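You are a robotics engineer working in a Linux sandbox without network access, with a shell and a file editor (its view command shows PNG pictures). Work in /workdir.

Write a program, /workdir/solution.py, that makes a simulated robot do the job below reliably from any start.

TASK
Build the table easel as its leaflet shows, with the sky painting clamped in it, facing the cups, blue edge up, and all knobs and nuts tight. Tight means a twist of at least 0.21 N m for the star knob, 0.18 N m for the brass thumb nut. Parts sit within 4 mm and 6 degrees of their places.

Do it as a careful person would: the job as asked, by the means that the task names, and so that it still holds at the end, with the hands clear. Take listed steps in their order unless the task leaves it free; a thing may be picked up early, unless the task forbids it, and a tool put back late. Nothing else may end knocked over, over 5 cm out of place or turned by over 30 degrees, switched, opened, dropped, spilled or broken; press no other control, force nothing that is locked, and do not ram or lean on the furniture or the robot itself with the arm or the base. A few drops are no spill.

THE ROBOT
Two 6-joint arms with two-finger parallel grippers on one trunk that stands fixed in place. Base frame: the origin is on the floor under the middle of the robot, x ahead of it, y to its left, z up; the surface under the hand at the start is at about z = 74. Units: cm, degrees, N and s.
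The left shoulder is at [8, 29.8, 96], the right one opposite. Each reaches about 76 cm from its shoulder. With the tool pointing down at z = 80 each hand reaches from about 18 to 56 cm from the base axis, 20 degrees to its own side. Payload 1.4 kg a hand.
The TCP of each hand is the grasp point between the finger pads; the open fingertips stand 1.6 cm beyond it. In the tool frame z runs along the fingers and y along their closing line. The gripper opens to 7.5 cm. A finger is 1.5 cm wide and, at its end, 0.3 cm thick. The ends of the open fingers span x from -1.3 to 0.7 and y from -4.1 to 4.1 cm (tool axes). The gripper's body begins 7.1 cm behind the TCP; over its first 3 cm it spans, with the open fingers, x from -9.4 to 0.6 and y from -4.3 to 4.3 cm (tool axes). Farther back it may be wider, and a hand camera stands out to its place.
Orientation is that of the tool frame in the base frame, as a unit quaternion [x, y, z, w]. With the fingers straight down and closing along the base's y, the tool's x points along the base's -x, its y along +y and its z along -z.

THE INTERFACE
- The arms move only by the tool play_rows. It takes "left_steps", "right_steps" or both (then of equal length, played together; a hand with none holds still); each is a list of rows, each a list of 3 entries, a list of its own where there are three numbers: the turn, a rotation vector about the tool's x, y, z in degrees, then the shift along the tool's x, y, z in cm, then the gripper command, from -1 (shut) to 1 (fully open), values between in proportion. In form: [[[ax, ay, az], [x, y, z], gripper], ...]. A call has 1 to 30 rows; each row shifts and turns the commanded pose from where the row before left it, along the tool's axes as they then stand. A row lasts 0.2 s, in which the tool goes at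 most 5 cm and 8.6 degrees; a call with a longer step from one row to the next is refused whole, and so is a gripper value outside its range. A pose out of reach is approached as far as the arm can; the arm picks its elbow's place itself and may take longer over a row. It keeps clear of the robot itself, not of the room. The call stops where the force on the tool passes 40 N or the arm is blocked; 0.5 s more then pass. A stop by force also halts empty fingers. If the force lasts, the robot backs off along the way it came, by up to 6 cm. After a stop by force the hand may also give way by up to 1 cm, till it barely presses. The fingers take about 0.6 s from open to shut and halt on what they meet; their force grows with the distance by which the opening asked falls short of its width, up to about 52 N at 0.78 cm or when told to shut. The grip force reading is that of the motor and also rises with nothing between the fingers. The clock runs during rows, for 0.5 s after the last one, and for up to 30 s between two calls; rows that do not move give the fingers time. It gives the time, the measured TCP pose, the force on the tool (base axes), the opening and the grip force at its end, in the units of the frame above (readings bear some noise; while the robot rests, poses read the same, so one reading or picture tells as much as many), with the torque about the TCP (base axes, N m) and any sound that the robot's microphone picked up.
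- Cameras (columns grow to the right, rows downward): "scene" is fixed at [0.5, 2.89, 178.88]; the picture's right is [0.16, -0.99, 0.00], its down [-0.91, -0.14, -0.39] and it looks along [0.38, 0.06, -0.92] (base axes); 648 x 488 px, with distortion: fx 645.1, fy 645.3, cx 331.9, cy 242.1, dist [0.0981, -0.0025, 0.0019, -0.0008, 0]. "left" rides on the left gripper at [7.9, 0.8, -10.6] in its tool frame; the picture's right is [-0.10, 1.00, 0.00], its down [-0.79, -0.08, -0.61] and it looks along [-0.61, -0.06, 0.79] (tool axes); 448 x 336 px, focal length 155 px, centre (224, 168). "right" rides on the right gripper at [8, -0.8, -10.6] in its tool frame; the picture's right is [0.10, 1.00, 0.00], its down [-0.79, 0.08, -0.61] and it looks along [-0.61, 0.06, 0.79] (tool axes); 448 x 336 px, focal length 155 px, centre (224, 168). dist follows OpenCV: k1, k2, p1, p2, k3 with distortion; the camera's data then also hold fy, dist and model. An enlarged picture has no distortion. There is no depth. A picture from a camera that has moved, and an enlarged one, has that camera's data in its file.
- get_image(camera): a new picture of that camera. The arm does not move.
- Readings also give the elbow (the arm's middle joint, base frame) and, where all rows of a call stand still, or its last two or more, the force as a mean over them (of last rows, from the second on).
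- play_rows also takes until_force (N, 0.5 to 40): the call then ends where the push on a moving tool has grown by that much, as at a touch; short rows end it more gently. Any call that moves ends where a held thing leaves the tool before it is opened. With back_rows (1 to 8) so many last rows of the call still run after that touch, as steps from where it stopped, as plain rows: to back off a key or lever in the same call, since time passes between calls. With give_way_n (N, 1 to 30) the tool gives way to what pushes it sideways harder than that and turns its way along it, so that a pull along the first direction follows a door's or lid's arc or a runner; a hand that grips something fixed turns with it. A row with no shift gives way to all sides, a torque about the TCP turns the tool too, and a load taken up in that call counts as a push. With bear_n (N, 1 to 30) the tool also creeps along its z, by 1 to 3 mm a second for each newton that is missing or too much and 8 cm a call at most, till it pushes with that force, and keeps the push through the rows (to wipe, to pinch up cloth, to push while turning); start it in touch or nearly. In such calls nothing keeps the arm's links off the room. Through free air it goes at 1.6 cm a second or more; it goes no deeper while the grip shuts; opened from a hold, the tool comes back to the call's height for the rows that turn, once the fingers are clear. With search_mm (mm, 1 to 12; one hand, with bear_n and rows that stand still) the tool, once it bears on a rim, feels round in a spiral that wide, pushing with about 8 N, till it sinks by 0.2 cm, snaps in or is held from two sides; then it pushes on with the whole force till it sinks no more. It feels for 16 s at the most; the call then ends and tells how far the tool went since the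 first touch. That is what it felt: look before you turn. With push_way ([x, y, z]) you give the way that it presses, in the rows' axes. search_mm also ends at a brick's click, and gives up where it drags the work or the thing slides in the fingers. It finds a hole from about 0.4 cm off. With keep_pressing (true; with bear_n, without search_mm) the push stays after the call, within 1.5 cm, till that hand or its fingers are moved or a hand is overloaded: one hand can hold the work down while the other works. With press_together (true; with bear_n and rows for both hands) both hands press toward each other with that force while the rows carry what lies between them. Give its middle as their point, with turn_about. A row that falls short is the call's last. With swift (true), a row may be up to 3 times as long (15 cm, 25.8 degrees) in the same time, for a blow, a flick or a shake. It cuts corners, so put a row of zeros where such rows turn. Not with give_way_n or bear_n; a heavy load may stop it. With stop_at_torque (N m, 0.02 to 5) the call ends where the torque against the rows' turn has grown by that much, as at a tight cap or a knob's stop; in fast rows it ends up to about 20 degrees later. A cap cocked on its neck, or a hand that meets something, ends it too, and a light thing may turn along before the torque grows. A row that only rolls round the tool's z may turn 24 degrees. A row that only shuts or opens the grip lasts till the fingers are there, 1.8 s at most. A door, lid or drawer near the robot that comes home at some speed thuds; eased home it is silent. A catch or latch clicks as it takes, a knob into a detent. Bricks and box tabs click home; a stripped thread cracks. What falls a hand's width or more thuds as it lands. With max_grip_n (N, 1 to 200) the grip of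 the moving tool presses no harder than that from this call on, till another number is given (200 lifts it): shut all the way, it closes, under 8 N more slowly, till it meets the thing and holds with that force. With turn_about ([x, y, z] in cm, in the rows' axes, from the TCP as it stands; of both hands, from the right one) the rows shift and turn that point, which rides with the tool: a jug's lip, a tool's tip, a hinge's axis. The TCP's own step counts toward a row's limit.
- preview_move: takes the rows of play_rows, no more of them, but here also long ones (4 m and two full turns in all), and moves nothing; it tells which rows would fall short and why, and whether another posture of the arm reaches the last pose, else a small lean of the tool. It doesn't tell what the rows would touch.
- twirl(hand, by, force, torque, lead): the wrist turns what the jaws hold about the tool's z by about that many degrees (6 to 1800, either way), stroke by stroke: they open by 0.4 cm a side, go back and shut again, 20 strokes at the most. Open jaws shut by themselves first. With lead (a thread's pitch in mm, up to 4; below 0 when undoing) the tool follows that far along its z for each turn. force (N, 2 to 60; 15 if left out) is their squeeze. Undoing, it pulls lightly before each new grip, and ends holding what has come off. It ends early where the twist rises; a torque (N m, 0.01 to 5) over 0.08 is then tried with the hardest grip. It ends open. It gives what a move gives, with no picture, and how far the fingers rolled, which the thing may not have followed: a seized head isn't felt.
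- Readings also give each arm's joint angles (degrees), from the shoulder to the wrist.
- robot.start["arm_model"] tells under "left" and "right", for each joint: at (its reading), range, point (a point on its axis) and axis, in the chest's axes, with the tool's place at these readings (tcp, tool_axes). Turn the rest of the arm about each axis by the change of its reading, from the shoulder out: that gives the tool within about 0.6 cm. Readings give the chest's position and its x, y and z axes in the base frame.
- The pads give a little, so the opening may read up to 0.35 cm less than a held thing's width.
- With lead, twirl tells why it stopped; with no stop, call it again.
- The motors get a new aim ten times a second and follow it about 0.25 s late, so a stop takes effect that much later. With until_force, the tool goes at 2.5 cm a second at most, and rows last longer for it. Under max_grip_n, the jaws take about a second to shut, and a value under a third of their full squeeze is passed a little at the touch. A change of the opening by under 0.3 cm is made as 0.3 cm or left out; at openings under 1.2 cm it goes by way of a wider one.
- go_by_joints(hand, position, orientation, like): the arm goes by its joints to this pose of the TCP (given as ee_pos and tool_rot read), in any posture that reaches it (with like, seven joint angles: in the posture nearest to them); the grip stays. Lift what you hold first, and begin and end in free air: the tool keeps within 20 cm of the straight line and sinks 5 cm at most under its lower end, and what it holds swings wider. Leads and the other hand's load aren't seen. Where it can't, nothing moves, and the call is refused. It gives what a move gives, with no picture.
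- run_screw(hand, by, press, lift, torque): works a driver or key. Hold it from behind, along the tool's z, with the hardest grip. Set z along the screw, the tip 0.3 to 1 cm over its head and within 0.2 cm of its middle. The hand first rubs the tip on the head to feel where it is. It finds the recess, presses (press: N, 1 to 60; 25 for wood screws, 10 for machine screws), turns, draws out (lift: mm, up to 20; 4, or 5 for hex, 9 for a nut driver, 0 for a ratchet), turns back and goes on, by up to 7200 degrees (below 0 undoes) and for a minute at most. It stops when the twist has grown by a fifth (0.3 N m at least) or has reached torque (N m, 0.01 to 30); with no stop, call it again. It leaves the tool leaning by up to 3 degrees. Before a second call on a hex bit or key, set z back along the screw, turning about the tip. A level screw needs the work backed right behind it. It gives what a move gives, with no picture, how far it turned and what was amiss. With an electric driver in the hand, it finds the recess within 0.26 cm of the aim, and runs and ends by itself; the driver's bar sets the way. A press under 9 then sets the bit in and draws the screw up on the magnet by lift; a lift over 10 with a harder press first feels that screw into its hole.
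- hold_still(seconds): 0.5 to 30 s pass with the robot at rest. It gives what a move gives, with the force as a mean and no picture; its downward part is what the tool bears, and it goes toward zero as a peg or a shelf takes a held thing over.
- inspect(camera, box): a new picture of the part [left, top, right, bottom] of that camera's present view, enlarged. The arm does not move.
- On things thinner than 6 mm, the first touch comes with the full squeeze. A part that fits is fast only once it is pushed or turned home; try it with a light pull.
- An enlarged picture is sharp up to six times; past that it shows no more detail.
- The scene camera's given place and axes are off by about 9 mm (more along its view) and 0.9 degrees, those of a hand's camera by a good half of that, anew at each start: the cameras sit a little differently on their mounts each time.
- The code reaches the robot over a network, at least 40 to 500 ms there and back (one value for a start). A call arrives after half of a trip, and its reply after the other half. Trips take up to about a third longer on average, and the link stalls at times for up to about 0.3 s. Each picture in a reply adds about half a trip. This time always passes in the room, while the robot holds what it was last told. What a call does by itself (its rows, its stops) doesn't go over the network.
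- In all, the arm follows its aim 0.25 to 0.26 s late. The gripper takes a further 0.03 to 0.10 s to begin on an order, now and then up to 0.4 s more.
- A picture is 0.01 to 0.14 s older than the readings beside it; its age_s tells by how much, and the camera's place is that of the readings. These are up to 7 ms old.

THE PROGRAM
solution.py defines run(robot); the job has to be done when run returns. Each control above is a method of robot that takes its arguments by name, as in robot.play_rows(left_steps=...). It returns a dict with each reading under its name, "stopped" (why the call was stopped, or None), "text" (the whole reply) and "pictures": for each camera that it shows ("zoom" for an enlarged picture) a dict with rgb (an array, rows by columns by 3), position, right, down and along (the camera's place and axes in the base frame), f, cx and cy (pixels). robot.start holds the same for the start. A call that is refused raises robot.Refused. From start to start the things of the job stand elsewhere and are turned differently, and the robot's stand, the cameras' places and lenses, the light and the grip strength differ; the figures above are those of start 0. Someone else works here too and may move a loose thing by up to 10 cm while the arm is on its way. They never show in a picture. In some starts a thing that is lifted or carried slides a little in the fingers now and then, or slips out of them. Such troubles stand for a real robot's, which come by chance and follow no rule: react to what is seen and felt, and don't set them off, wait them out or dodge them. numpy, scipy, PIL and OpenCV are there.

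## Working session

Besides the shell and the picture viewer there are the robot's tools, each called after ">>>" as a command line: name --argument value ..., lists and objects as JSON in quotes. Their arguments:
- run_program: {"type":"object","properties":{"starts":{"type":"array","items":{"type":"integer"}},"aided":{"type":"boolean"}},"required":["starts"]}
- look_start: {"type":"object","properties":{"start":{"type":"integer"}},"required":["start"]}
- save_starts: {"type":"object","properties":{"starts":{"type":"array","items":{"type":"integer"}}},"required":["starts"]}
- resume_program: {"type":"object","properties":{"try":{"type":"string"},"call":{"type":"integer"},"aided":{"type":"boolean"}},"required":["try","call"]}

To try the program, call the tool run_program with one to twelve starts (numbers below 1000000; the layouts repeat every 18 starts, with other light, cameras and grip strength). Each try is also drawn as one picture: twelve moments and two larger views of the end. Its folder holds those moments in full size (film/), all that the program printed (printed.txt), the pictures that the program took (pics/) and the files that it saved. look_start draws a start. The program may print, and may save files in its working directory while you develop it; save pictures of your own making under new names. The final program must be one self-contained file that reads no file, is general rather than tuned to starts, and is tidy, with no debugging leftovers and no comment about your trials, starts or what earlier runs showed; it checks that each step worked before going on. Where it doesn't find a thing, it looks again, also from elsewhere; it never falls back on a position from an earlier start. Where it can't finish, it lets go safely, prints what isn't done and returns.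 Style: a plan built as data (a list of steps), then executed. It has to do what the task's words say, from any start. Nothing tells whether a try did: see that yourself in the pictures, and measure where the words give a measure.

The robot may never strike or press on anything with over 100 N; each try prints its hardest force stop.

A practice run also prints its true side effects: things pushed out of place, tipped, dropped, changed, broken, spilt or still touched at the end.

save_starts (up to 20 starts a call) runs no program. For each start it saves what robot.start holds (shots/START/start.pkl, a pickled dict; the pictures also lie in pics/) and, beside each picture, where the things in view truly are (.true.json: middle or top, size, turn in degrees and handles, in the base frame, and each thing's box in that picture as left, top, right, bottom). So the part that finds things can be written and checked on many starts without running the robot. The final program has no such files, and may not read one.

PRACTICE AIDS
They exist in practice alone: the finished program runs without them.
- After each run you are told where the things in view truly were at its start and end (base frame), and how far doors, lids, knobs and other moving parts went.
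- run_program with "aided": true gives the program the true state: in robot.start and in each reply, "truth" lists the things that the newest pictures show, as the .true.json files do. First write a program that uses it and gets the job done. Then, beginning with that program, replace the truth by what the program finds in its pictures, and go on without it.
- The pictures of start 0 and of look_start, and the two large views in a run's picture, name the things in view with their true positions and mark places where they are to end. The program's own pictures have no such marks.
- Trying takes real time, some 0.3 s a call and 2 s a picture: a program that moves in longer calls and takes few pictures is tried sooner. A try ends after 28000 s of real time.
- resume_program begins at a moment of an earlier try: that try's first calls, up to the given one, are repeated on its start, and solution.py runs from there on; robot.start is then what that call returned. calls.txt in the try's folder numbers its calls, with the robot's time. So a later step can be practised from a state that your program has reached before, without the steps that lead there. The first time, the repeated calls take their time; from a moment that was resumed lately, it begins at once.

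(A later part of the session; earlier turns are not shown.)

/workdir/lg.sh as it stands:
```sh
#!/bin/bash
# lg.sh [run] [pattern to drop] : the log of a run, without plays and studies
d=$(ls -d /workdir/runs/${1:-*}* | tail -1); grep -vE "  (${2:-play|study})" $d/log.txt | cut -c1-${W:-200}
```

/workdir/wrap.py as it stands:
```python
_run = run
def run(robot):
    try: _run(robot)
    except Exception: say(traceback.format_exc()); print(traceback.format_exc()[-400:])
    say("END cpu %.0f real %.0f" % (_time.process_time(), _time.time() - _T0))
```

>>> run_program --starts '[54,56,62,63]' --aided true

```text
start 54: the program ran to its end; ended at 142 s after 57 calls; force stops 3, the hardest at 64 N; side effects: none; picture: runs/034_start54/film.png
truly, at the start (base frame, cm): easel base middle [33.2, 14.8, 77.5], turned -94.0 degrees; foot beam middle [17.6, 14.1, 75.8], turned -91.0 degrees; easel upright middle [28.0, 32.2, 74.9], turned -88.0 degrees; ledge peg middle [22.4, 20.0, 76.4], turned 104.0 degrees; dipper cup middle [17.8, -2.4, 75.7], turned -95.0 degrees; easel upright middle [28.3, 37.6, 74.9], turned -85.0 degrees; ledge peg middle [22.4, 24.3, 76.4], turned -16.0 degrees; dipper cup middle [59.1, -2.0, 75.7], turned 117.0 degrees; canvas ledge middle [29.2, 48.8, 76.0], turned -168.0 degrees; sky painting middle [44.1, -16.2, 81.3], turned -86.0 degrees; top clamp middle [32.9, -9.6, 75.1], turned -87.0 degrees; head rail middle [23.8, -7.6, 74.6], turned 86.0 degrees; star knob middle [27.3, -26.1, 74.7], turned 91.0 degrees; brass thumb nut middle [46.2, 35.2, 74.7], turned 81.0 degrees; star knob middle [33.3, -25.3, 74.7], turned 0.0 degrees; brass thumb nut middle [49.8, 8.3, 74.7], turned -87.0 degrees
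truly, at the end (base frame, cm): easel base middle [33.2, 14.8, 77.5], turned -94.0 degrees; foot beam middle [18.6, 6.0, 75.8], turned -93.0 degrees; easel upright middle [28.0, 32.2, 74.9], turned -88.0 degrees; ledge peg middle [22.4, 20.0, 76.4], turned 104.0 degrees; dipper cup middle [17.1, -8.9, 75.7], turned -89.0 degrees; easel upright middle [28.3, 37.6, 74.9], turned -85.0 degrees; ledge peg middle [22.4, 24.3, 76.4], turned -16.0 degrees; dipper cup middle [59.1, -2.0, 75.7], turned 117.0 degrees; canvas ledge middle [29.2, 48.8, 76.0], turned -168.0 degrees; sky painting middle [44.1, -16.2, 81.3], turned -86.0 degrees; top clamp middle [32.9, -9.6, 75.1], turned -87.0 degrees; head rail middle [23.8, -7.6, 74.6], turned 86.0 degrees; star knob middle [27.3, -26.1, 74.7], turned 91.0 degrees; brass thumb nut middle [46.2, 35.2, 74.7], turned 81.0 degrees; star knob middle [33.3, -25.3, 74.7], turned 0.0 degrees; brass thumb nut middle [49.8, 8.3, 74.7], turned -87.0 degrees
Not done: ('mount', 'foot beam') the left arm was held up on its way

start 56: the program ran to its end; ended at 1890 s after 995 calls; force stops 0; side effects: peg block was pushed out of place; easel ledge is still touched; picture: runs/034_start56/film.png
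truly, at the start (base frame, cm): easel base middle [44.5, 22.2, 77.5], turned -91.0 degrees; foot beam middle [26.3, 21.4, 75.8], turned -94.0 degrees; easel upright middle [40.3, 38.5, 74.9], turned -94.0 degrees; ledge peg middle [57.5, 7.1, 76.4], turned 39.0 degrees; dipper cup middle [25.8, -13.2, 75.7], turned 82.0 degrees; easel upright middle [41.9, 44.4, 74.9], turned -90.0 degrees; ledge peg middle [51.3, 2.8, 76.4], turned -161.0 degrees; dipper cup middle [35.4, -10.2, 75.7], turned -131.0 degrees; canvas ledge middle [37.3, 52.0, 76.0], turned -9.0 degrees; sky painting middle [53.1, -9.9, 81.3], turned -89.0 degrees; top clamp middle [43.2, -2.8, 75.1], turned -89.0 degrees; head rail middle [27.4, 0.0, 74.6], turned -103.0 degrees; star knob middle [33.9, -0.5, 74.7], turned -124.0 degrees; brass thumb nut middle [33.7, 9.2, 74.7], turned 99.0 degrees; star knob middle [64.1, 9.0, 74.7], turned -125.0 degrees; brass thumb nut middle [55.6, 17.4, 74.7], turned -173.0 degrees
truly, at the end (base frame, cm): easel base middle [37.5, 39.3, 77.5], turned -39.0 degrees; foot beam middle [39.9, 42.2, 77.8], turned -39.0 degrees; easel upright middle [52.7, -18.8, 82.5], turned -92.0 degrees; ledge peg middle [55.0, -2.0, 81.2], turned 70.0 degrees; dipper cup middle [25.8, -13.2, 75.7], turned 82.0 degrees; easel upright middle [54.2, -7.8, 86.6], turned -93.0 degrees; ledge peg middle [48.1, 8.8, 74.7], turned -20.0 degrees; dipper cup middle [35.4, -10.2, 75.7], turned -131.0 degrees; canvas ledge middle [52.8, -11.8, 83.5], turned -93.0 degrees; sky painting middle [46.7, -15.2, 81.3], turned -97.0 degrees; top clamp middle [41.9, -2.7, 75.1], turned -98.0 degrees; head rail middle [27.4, 0.0, 74.6], turned -103.0 degrees; star knob middle [32.2, 48.6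, 80.3], turned 22.0 degrees; brass thumb nut middle [33.7, 9.2, 74.7], turned 99.0 degrees; star knob middle [47.6, 35.9, 80.3], turned -142.0 degrees; brass thumb nut middle [56.5, 18.9, 74.7], turned -77.0 degrees
Not done: ('mount', 'painting') the painting has been shifted

start 62: the program ran to its end; ended at 1588 s after 836 calls; force stops 0; side effects: none; picture: runs/034_start62/film.png
truly, at the start (base frame, cm): easel base middle [42.3, 16.6, 77.5], turned -85.0 degrees; foot beam middle [27.9, 18.0, 75.8], turned -96.0 degrees; easel upright middle [46.7, 32.9, 74.9], turned -92.0 degrees; ledge peg middle [61.1, 26.6, 76.4], turned 99.0 degrees; dipper cup middle [31.9, -22.8, 75.7], turned -101.0 degrees; easel upright middle [40.6, 38.2, 74.9], turned -90.0 degrees; ledge peg middle [51.7, 49.9, 76.4], turned -171.0 degrees; dipper cup middle [35.7, -14.7, 75.7], turned -110.0 degrees; canvas ledge middle [36.8, 44.9, 76.0], turned -6.0 degrees; sky painting middle [54.8, -14.8, 81.3], turned -70.0 degrees; top clamp middle [44.5, -10.5, 75.1], turned -90.0 degrees; head rail middle [27.3, -8.0, 74.6], turned -100.0 degrees; star knob middle [35.2, -2.0, 74.7], turned 19.0 degrees; brass thumb nut middle [59.9, 13.7, 74.7], turned -42.0 degrees; star knob middle [65.2, 1.5, 74.7], turned 113.0 degrees; brass thumb nut middle [56.4, 1.8, 74.7], turned 8.0 degrees
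truly, at the end (base frame, cm): easel base middle [40.9, 16.0, 77.5], turned -50.0 degrees; foot beam middle [43.7, 18.4, 77.8], turned -50.0 degrees; easel upright middle [46.8, 14.6, 89.1], turned -50.0 degrees; ledge peg middle [61.1, 26.6, 76.4], turned 99.0 degrees; dipper cup middle [31.9, -22.8, 75.7], turned -101.0 degrees; easel upright middle [40.5, 22.3, 89.1], turned -50.0 degrees; ledge peg middle [51.7, 49.9, 76.4], turned -171.0 degrees; dipper cup middle [35.7, -14.7, 75.7], turned -110.0 degrees; canvas ledge middle [36.8, 44.9, 76.0], turned -6.0 degrees; sky painting middle [54.8, -14.8, 81.3], turned -70.0 degrees; top clamp middle [44.5, -10.5, 75.1], turned -90.0 degrees; head rail middle [27.3, -8.0, 74.6], turned -100.0 degrees; star knob middle [37.4, 26.1, 80.3], turned 63.0 degrees; brass thumb nut middle [55.1, 42.1, 74.7], turned -132.0 degrees; star knob middle [50.2, 10.7, 80.3], turned 137.0 degrees; brass thumb nut middle [56.4, 1.8, 74.7], turned 8.0 degrees
Not done: ('mount', 'left upright') the upright does not sit in its place

start 63: the program ran to its end; ended at 2542 s after 1188 calls; force stops 0; side effects: none; picture: runs/034_start63/film.png
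truly, at the start (base frame, cm): easel base middle [44.1, 16.3, 77.5], turned -88.0 degrees; foot beam middle [26.5, 17.3, 75.8], turned -86.0 degrees; easel upright middle [40.6, 33.0, 74.9], turned -90.0 degrees; ledge peg middle [32.1, 15.0, 76.4], turned 45.0 degrees; dipper cup middle [26.2, -19.7, 75.7], turned -12.0 degrees; easel upright middle [40.1, 36.8, 74.9], turned -92.0 degrees; ledge peg middle [58.9, -1.5, 76.4], turned -20.0 degrees; dipper cup middle [37.7, -21.5, 75.7], turned 152.0 degrees; canvas ledge middle [38.3, 48.4, 76.0], turned 11.0 degrees; sky painting middle [67.2, -7.0, 81.3], turned -117.0 degrees; top clamp middle [48.9, -10.1, 75.1], turned -71.0 degrees; head rail middle [27.8, -8.7, 74.6], turned -95.0 degrees; star knob middle [39.3, -2.3, 74.7], turned 93.0 degrees; brass thumb nut middle [56.7, 3.9, 74.7], turned 119.0 degrees; star knob middle [60.2, -20.2, 74.7], turned -136.0 degrees; brass thumb nut middle [56.8, 37.5, 74.7], turned 68.0 degrees
truly, at the end (base frame, cm): easel base middle [40.5, 8.3, 77.5], turned -129.0 degrees; foot beam middle [43.6, 5.9, 77.8], turned -129.0 degrees; dipper cup middle [33.1, 5.3, 76.7], turned 24.0 degrees; dipper cup middle [41.8, 16.2, 77.0], turned 175.0 degrees; canvas ledge middle [42.7, 6.7, 83.8], turned -129.0 degrees; sky painting middle [41.8, 7.3, 90.5], turned -129.0 degrees; top clamp middle [42.7, 6.6, 97.5], turned -129.0 degrees; head rail middle [43.4, 6.1, 100.4], turned -129.0 degrees; star knob middle [49.7, 13.7, 80.3], turned 146.0 degrees; brass thumb nut middle [40.3, 2.1, 101.7], turned 106.0 degrees; star knob middle [37.2, -1.9, 80.3], turned 127.0 degrees; brass thumb nut middle [46.5, 9.9, 101.7], turned 10.0 degrees; long stretcher bar middle [27.5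, -64.0, 75.7], turned 90.0 degrees
done
```

View /workdir/runs/034_start63/film.png

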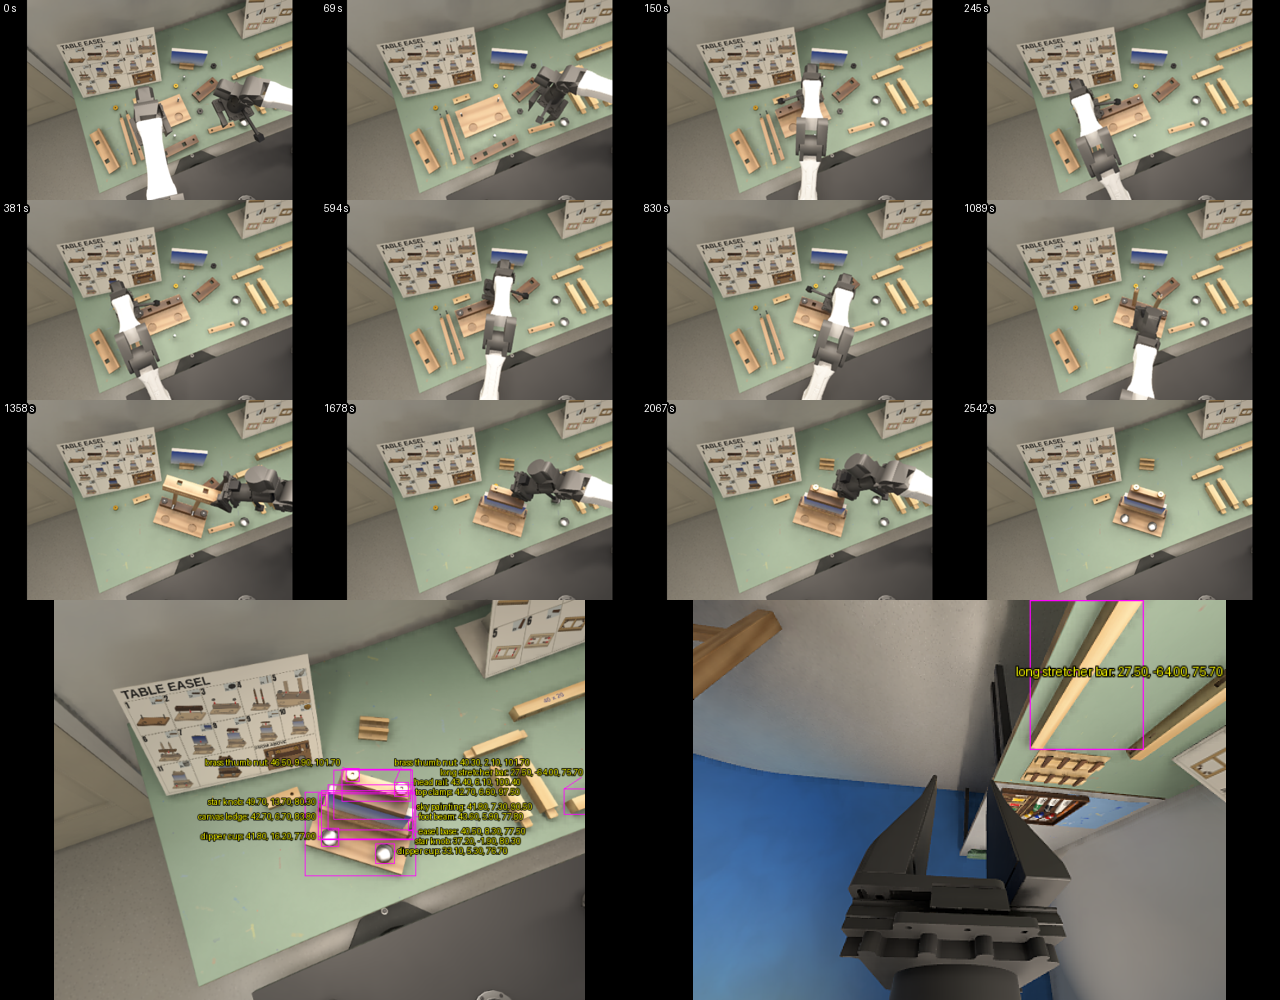

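```bash
cd /workdir; W=150 ./lg.sh 034_start63 | grep -vE " (align|place|find|turned|lifted|seen|down) " | cut -c1-170
```

```text
   0 #0 STEP 0 survey  cpu 0 real 0
  80 #30 STEP 1 mount foot beam cpu 58 real 168
  80 #30 choose beam 0.9 left 0
 150 #47 entry [0. 0.] 4.2 4.108657260807404 [ 0.05 -0.06  4.11] [ 0.  -0.2  0. ]
 164 #58 seated foot beam [-0.07  0.08  0.04] [-0.4  0.1 -0. ] (np.float64(0.9863813229571985), 514) [([44.1, 16.3, 77.5], -89.0, 0), ([47.9, 16.5, 77
 164 #58 STEP 2 mount left knob cpu 61 real 243
 164 #58 choose knob 0.6 left 0
 232 #94 entry [0. 0.] 0.44999999999999996 0.7097384896465683 [0.05 0.13 0.71] [ 0.2 -0.3  0.3]
 237 #102 seated left knob [ 0.02 -0.01  0.78] [-0.  -0.1  0. ] (np.float64(0.8715083798882681), 179) [([44.1, 16.4, 77.5], -88.0, 0), ([47.6, 26.4, 8
 237 #102 STEP 3 tighten left knob cpu 66 real 329
 237 #102 stroke left [0.1 0.  1.8] [  0. 180.   0.] 530.0 360.0
 458 #196 tight left knob [([44.3, 16.7, 77.5], -90.0, 0), ([48.1, 26.7, 80.3], -176.0, 0), ([60.2, -20.2, 74.7], -136.0, 0)]
 460 #197 STEP 4 mount right knob cpu 71 real 570
 460 #197 choose knob 3.1 right 3
 534 #231 entry [0. 0.] 0.44999999999999996 0.6730094770939415 [0.15 0.03 0.67] [-0.1 -0.6  0.1]
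 541 #239 seated right knob [-0.02 -0.01  0.79] [0.5 0.7 0. ] (np.float64(0.850828729281768), 181) [([44.3, 16.7, 77.5], -90.0, 0), ([48.1, 26.7, 80.3
 541 #239 STEP 5 tighten right knob cpu 77 real 654
 541 #239 stroke left [-0.08  0.    1.93] [  0. 165.   0.] 510.0 340.0
 746 #326 tight right knob [([44.4, 16.6, 77.5], -90.0, 0), ([48.2, 26.6, 80.3], -176.0, 0), ([48.2, 6.6, 80.3], 166.0, 0)]
 749 #327 STEP 6 face_easel  cpu 82 real 850
 749 #327 shift base left 0 [40.  8. 74.] [  -0.   -0. -130.]
 823 #347 STEP 7 lay_ready  cpu 110 real 931
 823 #347 relay ledge inf inf
 823 #347 STEP 8 mount right upright cpu 114 real 935
 823 #347 choose upright 1.6 left 1
 879 #369 entry [0. 0.] 2.8 2.9703290129824307 [-0.06  0.2   2.97] [0.4 0.2 0.1]
 893 #380 seated right upright [-0.06  0.02  0.41] [ 0.2  0.  -0.2] (np.float64(0.9385749385749386), 407) [([40.2, 8.1, 77.5], -130.0, 0), ([40.6, 33.
 893 #380 touch upright right [ 39.24   1.54 104.23] [-54.3 131.   19.7] [[-0.0, -0.0, -0.6]]
 928 #393 snug 0.15 [([40.2, 8.1, 77.5], -130.0, 0), ([40.6, 33.0, 74.9], -90.0, 90), ([39.9, 1.9, 89.1], -130.0, 0)]
 928 #393 STEP 9 mount left upright cpu 118 real 1050
 928 #393 choose upright 0.8 left 1
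 985 #418 entry [0. 0.] 2.8 3.655571774110667 [-0.1   0.8   3.66] [ 2.   0.3 -0.2]
1003 #428 entry [0. 0.] 2.8 3.6169198240216196 [-0.02  0.78  3.62] [ 2.   0.2 -0.3]
1021 #438 entry [-0.   -0.11] 2.8 3.1509281928750834 [-0.06  0.43  3.15] [ 1.1  0.3 -0.2]
1035 #449 seated left upright [-0.05  0.01  0.29] [0.1 0.  0.1] (np.float64(0.926829268292683), 410) [([40.2, 8.1, 77.5], -130.0, 0), ([46.3, 9.6, 89.
1035 #449 touch upright left [ 45.68   9.78 104.11] [ 36.4 136.  -13.3] [[-0.0, -0.0, -0.4]]
1055 #458 snug 0.1 [([40.2, 8.1, 77.5], -130.0, 0), ([46.3, 9.6, 89.1], -130.0, 0), ([39.9, 1.9, 89.1], -130.0, 0)]
1055 #458 STEP 10 mount right peg cpu 126 real 1198
1055 #458 choose peg 1.9 left 1
1120 #488 entry [0. 0.] 1.8 1.7813301245903632 [-0.06  0.11  1.78] [ 0.5  0.1 -0.2]
1143 #504 seated right peg [-0.06 -0.03  0.02] [ 0.1  0.  -0. ] (np.float64(0.8758620689655172), 145) [([40.2, 8.1, 77.5], -130.0, 0), ([39.4, 2.4, 81
1143 #504 STEP 11 mount left peg cpu 133 real 1304
1143 #504 choose peg 7.0 right 7
1218 #536 entry [0. 0.] 1.8 1.9327000452525047 [ 0.01 -0.    1.93] [-0.1 -0.2  0. ]
1240 #552 seated left peg [0.01 0.01 0.01] [-0.7  0.1  0. ] (np.float64(0.8058823529411765), 170) [([40.2, 8.1, 77.5], -130.0, 0), ([39.4, 2.4, 81.2],
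1240 #552 STEP 12 mount ledge cpu 139 real 1419
1240 #552 shift ledge left 6 [27. 24. 74.] [  -0.   -0. -105.]
1260 #557 TROUBLE mount the ledge is not where it was
1265 #564 again ledge 1.18 [32.8 41.6 74. ] [ 0.   0.  12.1] [38.11 48.47 74.  ] [ 0.   0.  10.6]
1265 #564 shift ledge left 6 [27. 24. 74.] [  -0.   -0. -105.]
1312 #582 choose ledge 1.1 right 5
1377 #606 entry [0. 0.] 16.7 16.653016136560854 [-0.07  0.06 16.65] [-0.   0.1 -0.1]
1425 #636 seated ledge [-0.04  0.01 -0.02] [ 1.5  0.3 -0.1] (np.float64(0.9250425894378195), 587) [([40.5, 8.3, 77.5], -129.0, 0), ([42.6, 6.7, 83.9],
1425 #636 STEP 13 mount painting cpu 152 real 1672
1425 #636 choose painting 3.3 right 16
1495 #665 entry [0. 0.] 1.0 0.7615605982802403 [0.13 0.03 0.76] [ 0.  -0.2 -0.1]
1504 #674 seated painting [-0.    0.01 -0.29] [ 2.5 -0.3  0. ] (np.float64(0.9393063583815029), 346) [([40.5, 8.3, 77.5], -129.0, 0), ([41.8, 7.3, 90.
1504 #674 STEP 14 mount top clamp cpu 156 real 1782
1504 #674 choose clamp 2.9 right 31
1563 #698 entry [0. 0.] 1.8000000000000007 1.9977575438321782 [-0.11  0.09  2.  ] [ 0.   0.3 -0. ]
1575 #708 seated top clamp [-0.07 -0.    0.34] [-2.   0.1 -0.8] (np.float64(0.9290123456790124), 324) [([40.5, 8.3, 77.5], -129.0, 0), ([42.7, 6.8, 98
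1575 #708 touch painting left [42.43 11.82 91.95] [ 42.9 103.5 -30. ] [[0.7, -0.6, -0.0]]
1609 #720 snug 0.0 [([40.5, 8.3, 77.5], -129.0, 0), ([42.8, 6.6, 97.5], -129.0, 0)]
1609 #720 STEP 15 mount head rail cpu 162 real 1892
1609 #720 choose rail 3.1 right 7
1673 #745 entry [0. 0.] 1.5999999999999985 1.6203610651323848 [-0.07  0.02  1.62] [0.1 0.1 0. ]
1683 #754 seated head rail [ 0.04 -0.06  0.03] [-0.5 -0.   0. ] (np.float64(0.9132653061224489), 392) [([40.5, 8.3, 77.5], -129.0, 0), ([43.5, 6.1, 10
1683 #754 STEP 16 mount left nut cpu 168 real 1969
1683 #754 choose nut 0.6 left 1
1758 #788 entry [0. 0.] 0.5999999999999986 0.6657703121951638 [-0.03  0.02  0.67] [-0.1 -0.3 -0. ]
1764 #796 seated left nut [ 0.01 -0.02  0.65] [-0.3 -1.   0. ] (np.float64(0.9556962025316456), 158) [([40.5, 8.3, 77.5], -129.0, 0), ([56.7, 3.9, 74.
1764 #796 STEP 17 tighten left nut cpu 173 real 2055
1764 #796 stroke left [-0.42  0.    1.89] [  0. 135.   0.] 160.0 40.0
1986 #906 tight left nut [([40.5, 8.3, 77.5], -129.0, 0), ([56.7, 3.9, 74.7], 119.0, 0), ([46.6, 9.9, 101.7], 9.0, 0)]
1989 #907 STEP 18 mount right nut cpu 179 real 2380
1989 #907 choose nut 0.8 right 1
2048 #936 entry [0. 0.] 0.5999999999999986 1.2532802827681302 [0.42 0.   1.25] [-0.1 -1.5  0.2]
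2072 #951 entry [0. 0.] 0.5999999999999986 0.6607642810619293 [-0.12  0.01  0.66] [-0.  0.  0.]
2078 #959 seated right nut [ 0.06 -0.    0.63] [-0.3  0.  -0. ] (np.float64(0.916256157635468), 203) [([40.5, 8.3, 77.5], -129.0, 0), ([40.3, 2.3, 102
2078 #959 STEP 19 tighten right nut cpu 187 real 2507
2078 #959 stroke left [-0.42  0.    1.89] [  0. 135.   0.] 150.0 30.0
2323 #1075 tight right nut [([40.5, 8.3, 77.5], -129.0, 0), ([40.4, 2.1, 101.7], 106.0, 0), ([46.6, 9.8, 101.7], 10.0, 0)]
2326 #1076 STEP 20 mount left cup cpu 194 real 2858
2326 #1076 choose cup 2.0 left 1
2396 #1108 entry [0. 0.] 0.3999999999999999 0.3483125762974025 [-0.24 -0.05  0.35] [-0.1  0.5 -0. ]
2408 #1120 seated left cup [ 0.03 -0.02  0.15] [ 0.  -0.8  0. ] (np.float64(0.7073170731707317), 164) [([40.5, 8.3, 77.5], -129.0, 0), ([26.2, -19.7, 
2408 #1120 STEP 21 mount right cup cpu 201 real 2948
2408 #1120 choose cup 1.9 left 1
2473 #1150 entry [0. 0.] 0.3999999999999999 0.3776675993972274 [-0.1  -0.03  0.38] [-0.1  0.3  0.1]
2486 #1162 seated right cup [0.07 0.04 0.28] [ 0.1 -0.2  0. ] (np.float64(0.9457831325301205), 166) [([40.5, 8.3, 77.5], -129.0, 0), ([33.1, 5.3, 76.7
2486 #1162 touch cup left [30.82  6.01 80.03] [155.9  90.    0. ] [[-0.0, -0.0, -0.4]]
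2514 #1174 snug 0.27 [([40.5, 8.3, 77.5], -129.0, 0), ([33.1, 5.3, 76.7], 24.0, 0)]
2514 #1174 touch cup left [30.88  5.94 80.01] [155.9  90.    0. ] [[-0.0, -0.0, -0.4]]
2531 #1186 snug 0.25 [([40.5, 8.3, 77.5], -129.0, 0), ([33.1, 5.3, 76.7], 24.0, 0)]
2531 #1186 STEP 22 stand_clear  cpu 212 real 3068
2542 #1188 END cpu 212 real 3076
```

```bash
cd /workdir; W=175 ./lg.sh 034_start56 | awk '/STEP 6/{f=1} f' | grep -vE " (align|place|find|turned|lifted|down) " | sed 's/np.float64//' | cut -c1-175 | head -70
```

```text
 794 #387 STEP 6 face_easel  cpu 89 real 985
 794 #387 shift base left 2 [38. 22. 74.] [  0.   0. -50.]
 863 #409 STEP 7 lay_ready  cpu 109 real 1084
 863 #409 STEP 8 mount right upright cpu 114 real 1089
 863 #409 choose upright 2.3 left 1
 907 #428 seen 5.17 [-0.39 -0.04  5.17] [-1.2  0.5 -0.3] [38.1  21.85 74.  ] [  0.    0.  -49.6]
 914 #433 seen 4.06 [ 0.11 -0.    4.06] [ 0.1 -0.1  0.2] [38.09 21.86 74.  ] [  0.    0.  -49.6]
 923 #439 seen 3.93 [-0.01 -0.05  3.93] [ 0.1  0.2 -0.2] [38.1  21.87 74.  ] [  0.    0.  -49.6]
 930 #440 entry [0. 0.] 2.8 3.3562670062050017 [0.34 0.61 3.36] [ 1.5 -1.   1.1]
 930 #443 seen 3.46 [0.4  0.64 3.46] [ 1.5 -1.1  1.2] [38.06 21.9  74.  ] [  0.    0.  -49.8]
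 941 #450 seen 3.74 [-0.06 -0.    3.74] [-0.   0.  -0.1] [38.09 21.9  74.  ] [  0.    0.  -49.6]
 945 #454 seen 3.98 [ 0.02 -0.01  3.98] [0.1 0.  0. ] [38.1  21.89 74.  ] [  0.    0.  -49.6]
 952 #455 entry [0. 0.] 2.8 3.3758017722660725 [0.29 0.35 3.38] [ 0.9 -1.2  1. ]
 952 #458 seen 3.44 [0.4  0.35 3.44] [ 1.  -1.4  0.8] [38.1  21.91 74.  ] [  0.    0.  -49.6]
 958 #463 seen 3.91 [-0.2   0.05  3.91] [-0.1  0.1  0. ] [38.11 21.91 74.  ] [  0.    0.  -49.6]
 967 #469 seen 4.05 [-0.02 -0.09  4.05] [-0.1  0.   0.1] [38.12 21.91 74.  ] [  0.    0.  -49.6]
 977 #471 entry [-0.   -0.11] 2.8 3.4140909421379604 [0.26 0.46 3.41] [ 1.6 -0.8  0.9]
 977 #474 seen 3.47 [0.37 0.43 3.47] [ 1.7 -0.9  0.8] [38.13 21.95 74.  ] [  0.    0.  -49.6]
 983 #479 seen 3.93 [-0.12  0.09  3.93] [ 0.1  0.3 -0.1] [38.15 21.94 74.  ] [  0.    0.  -49.6]
 990 #480 entry [0.   0.11] 2.8 3.38236840779129 [0.52 0.16 3.38] [ 0.9 -1.   0.9]
 990 #483 seen 3.45 [0.59 0.21 3.45] [ 0.9 -1.1  0.9] [38.13 21.96 74.  ] [  0.    0.  -49.6]
1001 #490 seen 3.8 [-0.18  0.    3.8 ] [-0.   0.4 -0.1] [38.14 21.96 74.  ] [  0.    0.  -49.6]
1010 #496 seen 3.95 [-0.06 -0.09  3.95] [-0.3  0.  -0.1] [38.16 21.97 74.  ] [  0.    0.  -49.6]
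1017 #497 entry [ 0.1  -0.06] 2.8 3.4176172881637683 [0.36 0.4  3.42] [ 1.4 -1.   0.9]
1017 #500 seen 3.47 [0.45 0.38 3.47] [ 1.6 -1.1  0.9] [38.16 22.   74.  ] [  0.    0.  -49.6]
1028 #507 seen 3.83 [-0.19  0.1   3.83] [-0.1  0.2 -0. ] [38.18 21.99 74.  ] [  0.    0.  -49.6]
1038 #513 seen 4.0 [-0.18  0.25  4.  ] [ 0.2 -0.   0. ] [38.19 21.98 74.  ] [  0.    0.  -49.6]
1053 #517 entry [-0.1   0.05] 2.8 3.2652690267913727 [-0.01  0.25  3.27] [0.8 0.3 0.6]
1053 #520 seen 3.29 [0.06 0.19 3.29] [0.8 0.3 0.3] [38.17 22.   74.  ] [  0.    0.  -49.6]
1064 #527 seen 4.03 [-0.17  0.2   4.03] [0.  0.2 0. ] [38.2 22.  74. ] [  0.    0.  -49.6]
1073 #533 seen 4.01 [-0.06 -0.05  4.01] [0.1 0.  0. ] [38.2 22.  74. ] [  0.    0.  -49.6]
1080 #534 entry [-0.1  -0.06] 2.8 2.870634364933082 [0.07 0.24 2.87] [ 0.7 -0.3  0.4]
1080 #537 seen 2.86 [0.04 0.41 2.86] [ 0.7 -0.2  1.1] [38.14 22.02 74.  ] [  0.    0.  -50.3]
1088 #541 seen 2.0 [-0.05  0.37  2.  ] [0.4 0.1 0.5] [38.11 21.89 74.  ] [  0.    0.  -50.8]
1092 #545 seated right upright [-0.02  0.01  0.02] [ 0.3 -0.  -0.5] ((0.9607843137254902), 357) [([37.5, 21.8, 77.5], -51.0, 0), ([43.6, 20.3, 89.1], -50.0, 0), ([41
1092 #545 STEP 9 mount left upright cpu 132 real 1381
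1092 #545 choose upright 6.2 left 2
1130 #562 seen 5.12 [-0.4  -0.02  5.12] [0.  0.4 0.3] [38.04 21.76 74.  ] [  0.    0.  -50.8]
1137 #567 seen 3.89 [-0.06 -0.07  3.89] [-0.3  0.3  0. ] [38.03 21.76 74.  ] [  0.    0.  -50.9]
1144 #568 entry [0. 0.] 2.8 3.6067638747168616 [0.51 0.55 3.61] [ 1.6 -2.2  1.6]
1144 #571 seen 3.71 [0.58 0.44 3.71] [ 1.5 -2.3  1.6] [38.04 21.78 74.  ] [  0.    0.  -50.8]
1155 #578 seen 3.97 [-0.16  0.05  3.97] [-0.  -0.  -0.1] [38.03 21.77 74.  ] [  0.    0.  -50.9]
1164 #584 seen 3.85 [-0.04 -0.07  3.85] [-0.1 -0.1  0.1] [38.03 21.78 74.  ] [  0.    0.  -50.8]
1174 #586 entry [0. 0.] 2.8 3.607350913022273 [0.56 0.59 3.61] [ 1.7 -2.4  1.4]
1174 #589 seen 3.67 [0.61 0.61 3.67] [ 1.8 -2.5  1.4] [38.02 21.78 74.  ] [  0.    0.  -50.8]
1185 #596 seen 4.03 [-0.02  0.04  4.03] [-0.3  0.   0.1] [38.03 21.76 74.  ] [  0.    0.  -50.9]
1189 #600 seen 3.93 [0.05 0.01 3.93] [-0.  -0.2 -0.1] [38.03 21.76 74.  ] [  0.    0.  -50.9]
1196 #601 entry [-0.   -0.11] 2.8 3.624297940397639 [0.41 0.5  3.62] [ 1.4 -2.1  1.7]
1196 #604 seen 3.69 [0.46 0.45 3.69] [ 1.4 -2.1  1.8] [38.05 21.77 74.  ] [  0.    0.  -50.9]
1206 #611 seen 3.93 [-0.11 -0.13  3.93] [-0.1  0.1 -0.1] [38.05 21.75 74.  ] [  0.    0.  -50.8]
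1213 #616 seen 3.93 [0.07 0.05 3.93] [ 0.1  0.  -0.1] [38.05 21.77 74.  ] [  0.    0.  -50.8]
1220 #617 entry [0.   0.11] 2.8 3.6202167479435303 [0.59 0.62 3.62] [ 1.8 -2.3  1.3]
1220 #620 seen 3.69 [0.62 0.67 3.69] [ 1.9 -2.4  1.4] [38.04 21.75 74.  ] [  0.    0.  -50.8]
1226 #625 seen 3.88 [-0.03 -0.05  3.88] [-0.1  0.3  0.1] [38.05 21.76 74.  ] [  0.    0.  -50.8]
1232 #626 entry [ 0.1  -0.06] 2.8 3.64692202717994 [0.63 0.5  3.65] [ 1.4 -2.7  1.4]
1232 #629 seen 3.7 [0.61 0.56 3.7 ] [ 1.5 -2.7  1.4] [38.04 21.74 74.  ] [  0.    0.  -50.8]
1238 #634 seen 3.88 [-0.07  0.03  3.88] [-0.1  0.  -0.3] [38.05 21.74 74.  ] [  0.    0.  -50.8]
1244 #639 seen 3.9 [-0.06  0.01  3.9 ] [0.1 0.  0. ] [38.05 21.73 74.  ] [  0.    0.  -50.8]
1251 #640 entry [-0.1   0.05] 2.8 3.3692516415158593 [0.18 0.44 3.37] [ 1.4 -1.6  1.6]
1251 #643 seen 3.36 [0.07 0.57 3.36] [ 1.4 -1.5  1.7] [38.03 21.68 74.  ] [  0.    0.  -50.8]
1262 #650 seen 3.98 [ 0.3  -0.    3.98] [-0.1  0.2 -0.6] [38.  21.7 74. ] [  0.    0.  -50.5]
1271 #656 seen 4.0 [-0.14  0.02  4.  ] [ 0. -0.  0.] [37.99 21.68 74.  ] [  0.    0.  -50.5]
1286 #660 entry [-0.1  -0.06] 2.8 3.322592122808018 [0.17 0.36 3.32] [ 1.  -1.1  1.1]
1286 #663 seen 3.31 [0.04 0.53 3.31] [ 1.1 -1.1  1.4] [37.96 21.61 74.  ] [  0.    0.  -50.6]
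1295 #669 seen 4.03 [ 0.05 -0.11  4.03] [ 0.  -0.1 -0.3] [37.95 21.62 74.  ] [  0.    0.  -50.4]
1304 #675 seen 3.98 [ 0.2  -0.02  3.98] [ 0.  -0.7  0.1] [37.95 21.62 74.  ] [  0.    0.  -50.4]
1318 #679 entry [0.1  0.05] 2.8 3.629386380138385 [0.44 0.5  3.63] [ 1.8 -2.   1.6]
1318 #682 seen 3.7 [0.42 0.46 3.7 ] [ 1.7 -2.1  1.7] [37.94 21.62 74.  ] [  0.    0.  -50.4]
1330 #689 seen 3.88 [0.1  0.11 3.88] [-0.  -0.3 -0.2] [37.93 21.63 74.  ] [  0.    0.  -50.4]
1333 #693 seen 3.9 [-0.14  0.13  3.9 ] [ 0.1  0.1 -0.1] [37.93 21.59 74.  ] [  0.    0.  -50.4]
```

View /workdir/runs/034_start56/film.png

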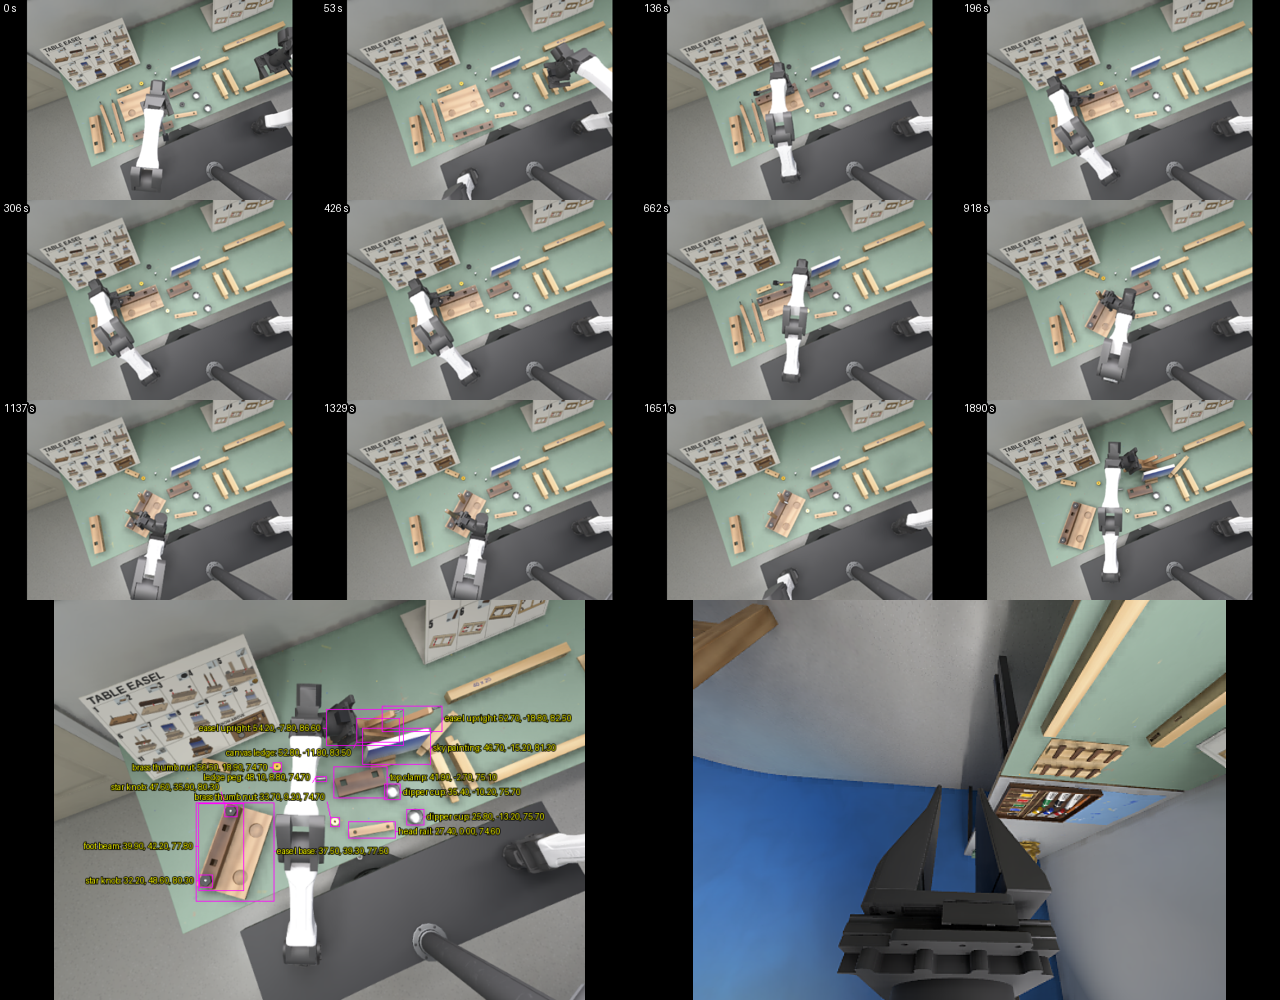

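```bash
cd /workdir; ls; wc -l src/*.py; cat lg.sh mk.sh; cp -r src bak/src_1110
```

```text
__pycache__
all21.sh
allfake.sh
bak
dbg.py
dev.py
dimfit.py
dims.py
e1.py
e2.py
e3.py
e4.py
e5.py
e6.py
e7.py
e8.py
exp1.py
exp2.py
exp3.py
exp4.py
exp5.py
exp6.py
exp7.py
exp8.py
exp_collect.py
exp_fing.py
exp_plat.py
exp_shape.py
exp_zoom.py
fake.py
lg.sh
mk.sh
mont.py
pics
replay.py
runs
shots
solution.py
src
start0
sub.py
surv.py
t1.py
t10.py
t11.py
t12.py
t13.py
t14.py
t15.py
t16.py
t17.py
t18.py
t19.py
t2.py
t20.py
t21.py
t22.py
t23.py
t24.py
t25.py
t26.py
t27.py
t28.py
t3.py
t4.py
t5.py
t6.py
t7.py
t8.py
t9.py
tmp
top.py
tr.py
wrap.py
   156 src/a_geom.py
   142 src/b_shape.py
    83 src/c_parts.py
   225 src/d_view.py
   156 src/e_arm.py
    76 src/f_plan.py
   181 src/g_find.py
   240 src/h_shop.py
   106 src/i_scout.py
   151 src/j_grasp.py
   218 src/k_carry.py
   370 src/l_build.py
    51 src/z_run.py
  2155 total
#!/bin/bash
# lg.sh [run] [pattern to drop] : the log of a run, without plays and studies
d=$(ls -d /workdir/runs/${1:-*}* | tail -1); grep -vE "  (${2:-play|study})" $d/log.txt | cut -c1-${W:-200}
#!/bin/bash
cd /workdir; { cat src/[a-y]_*.py dbg.py src/z_run.py; echo; echo "$1"; cat wrap.py; } > solution.py; python -m py_compile solution.py
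```

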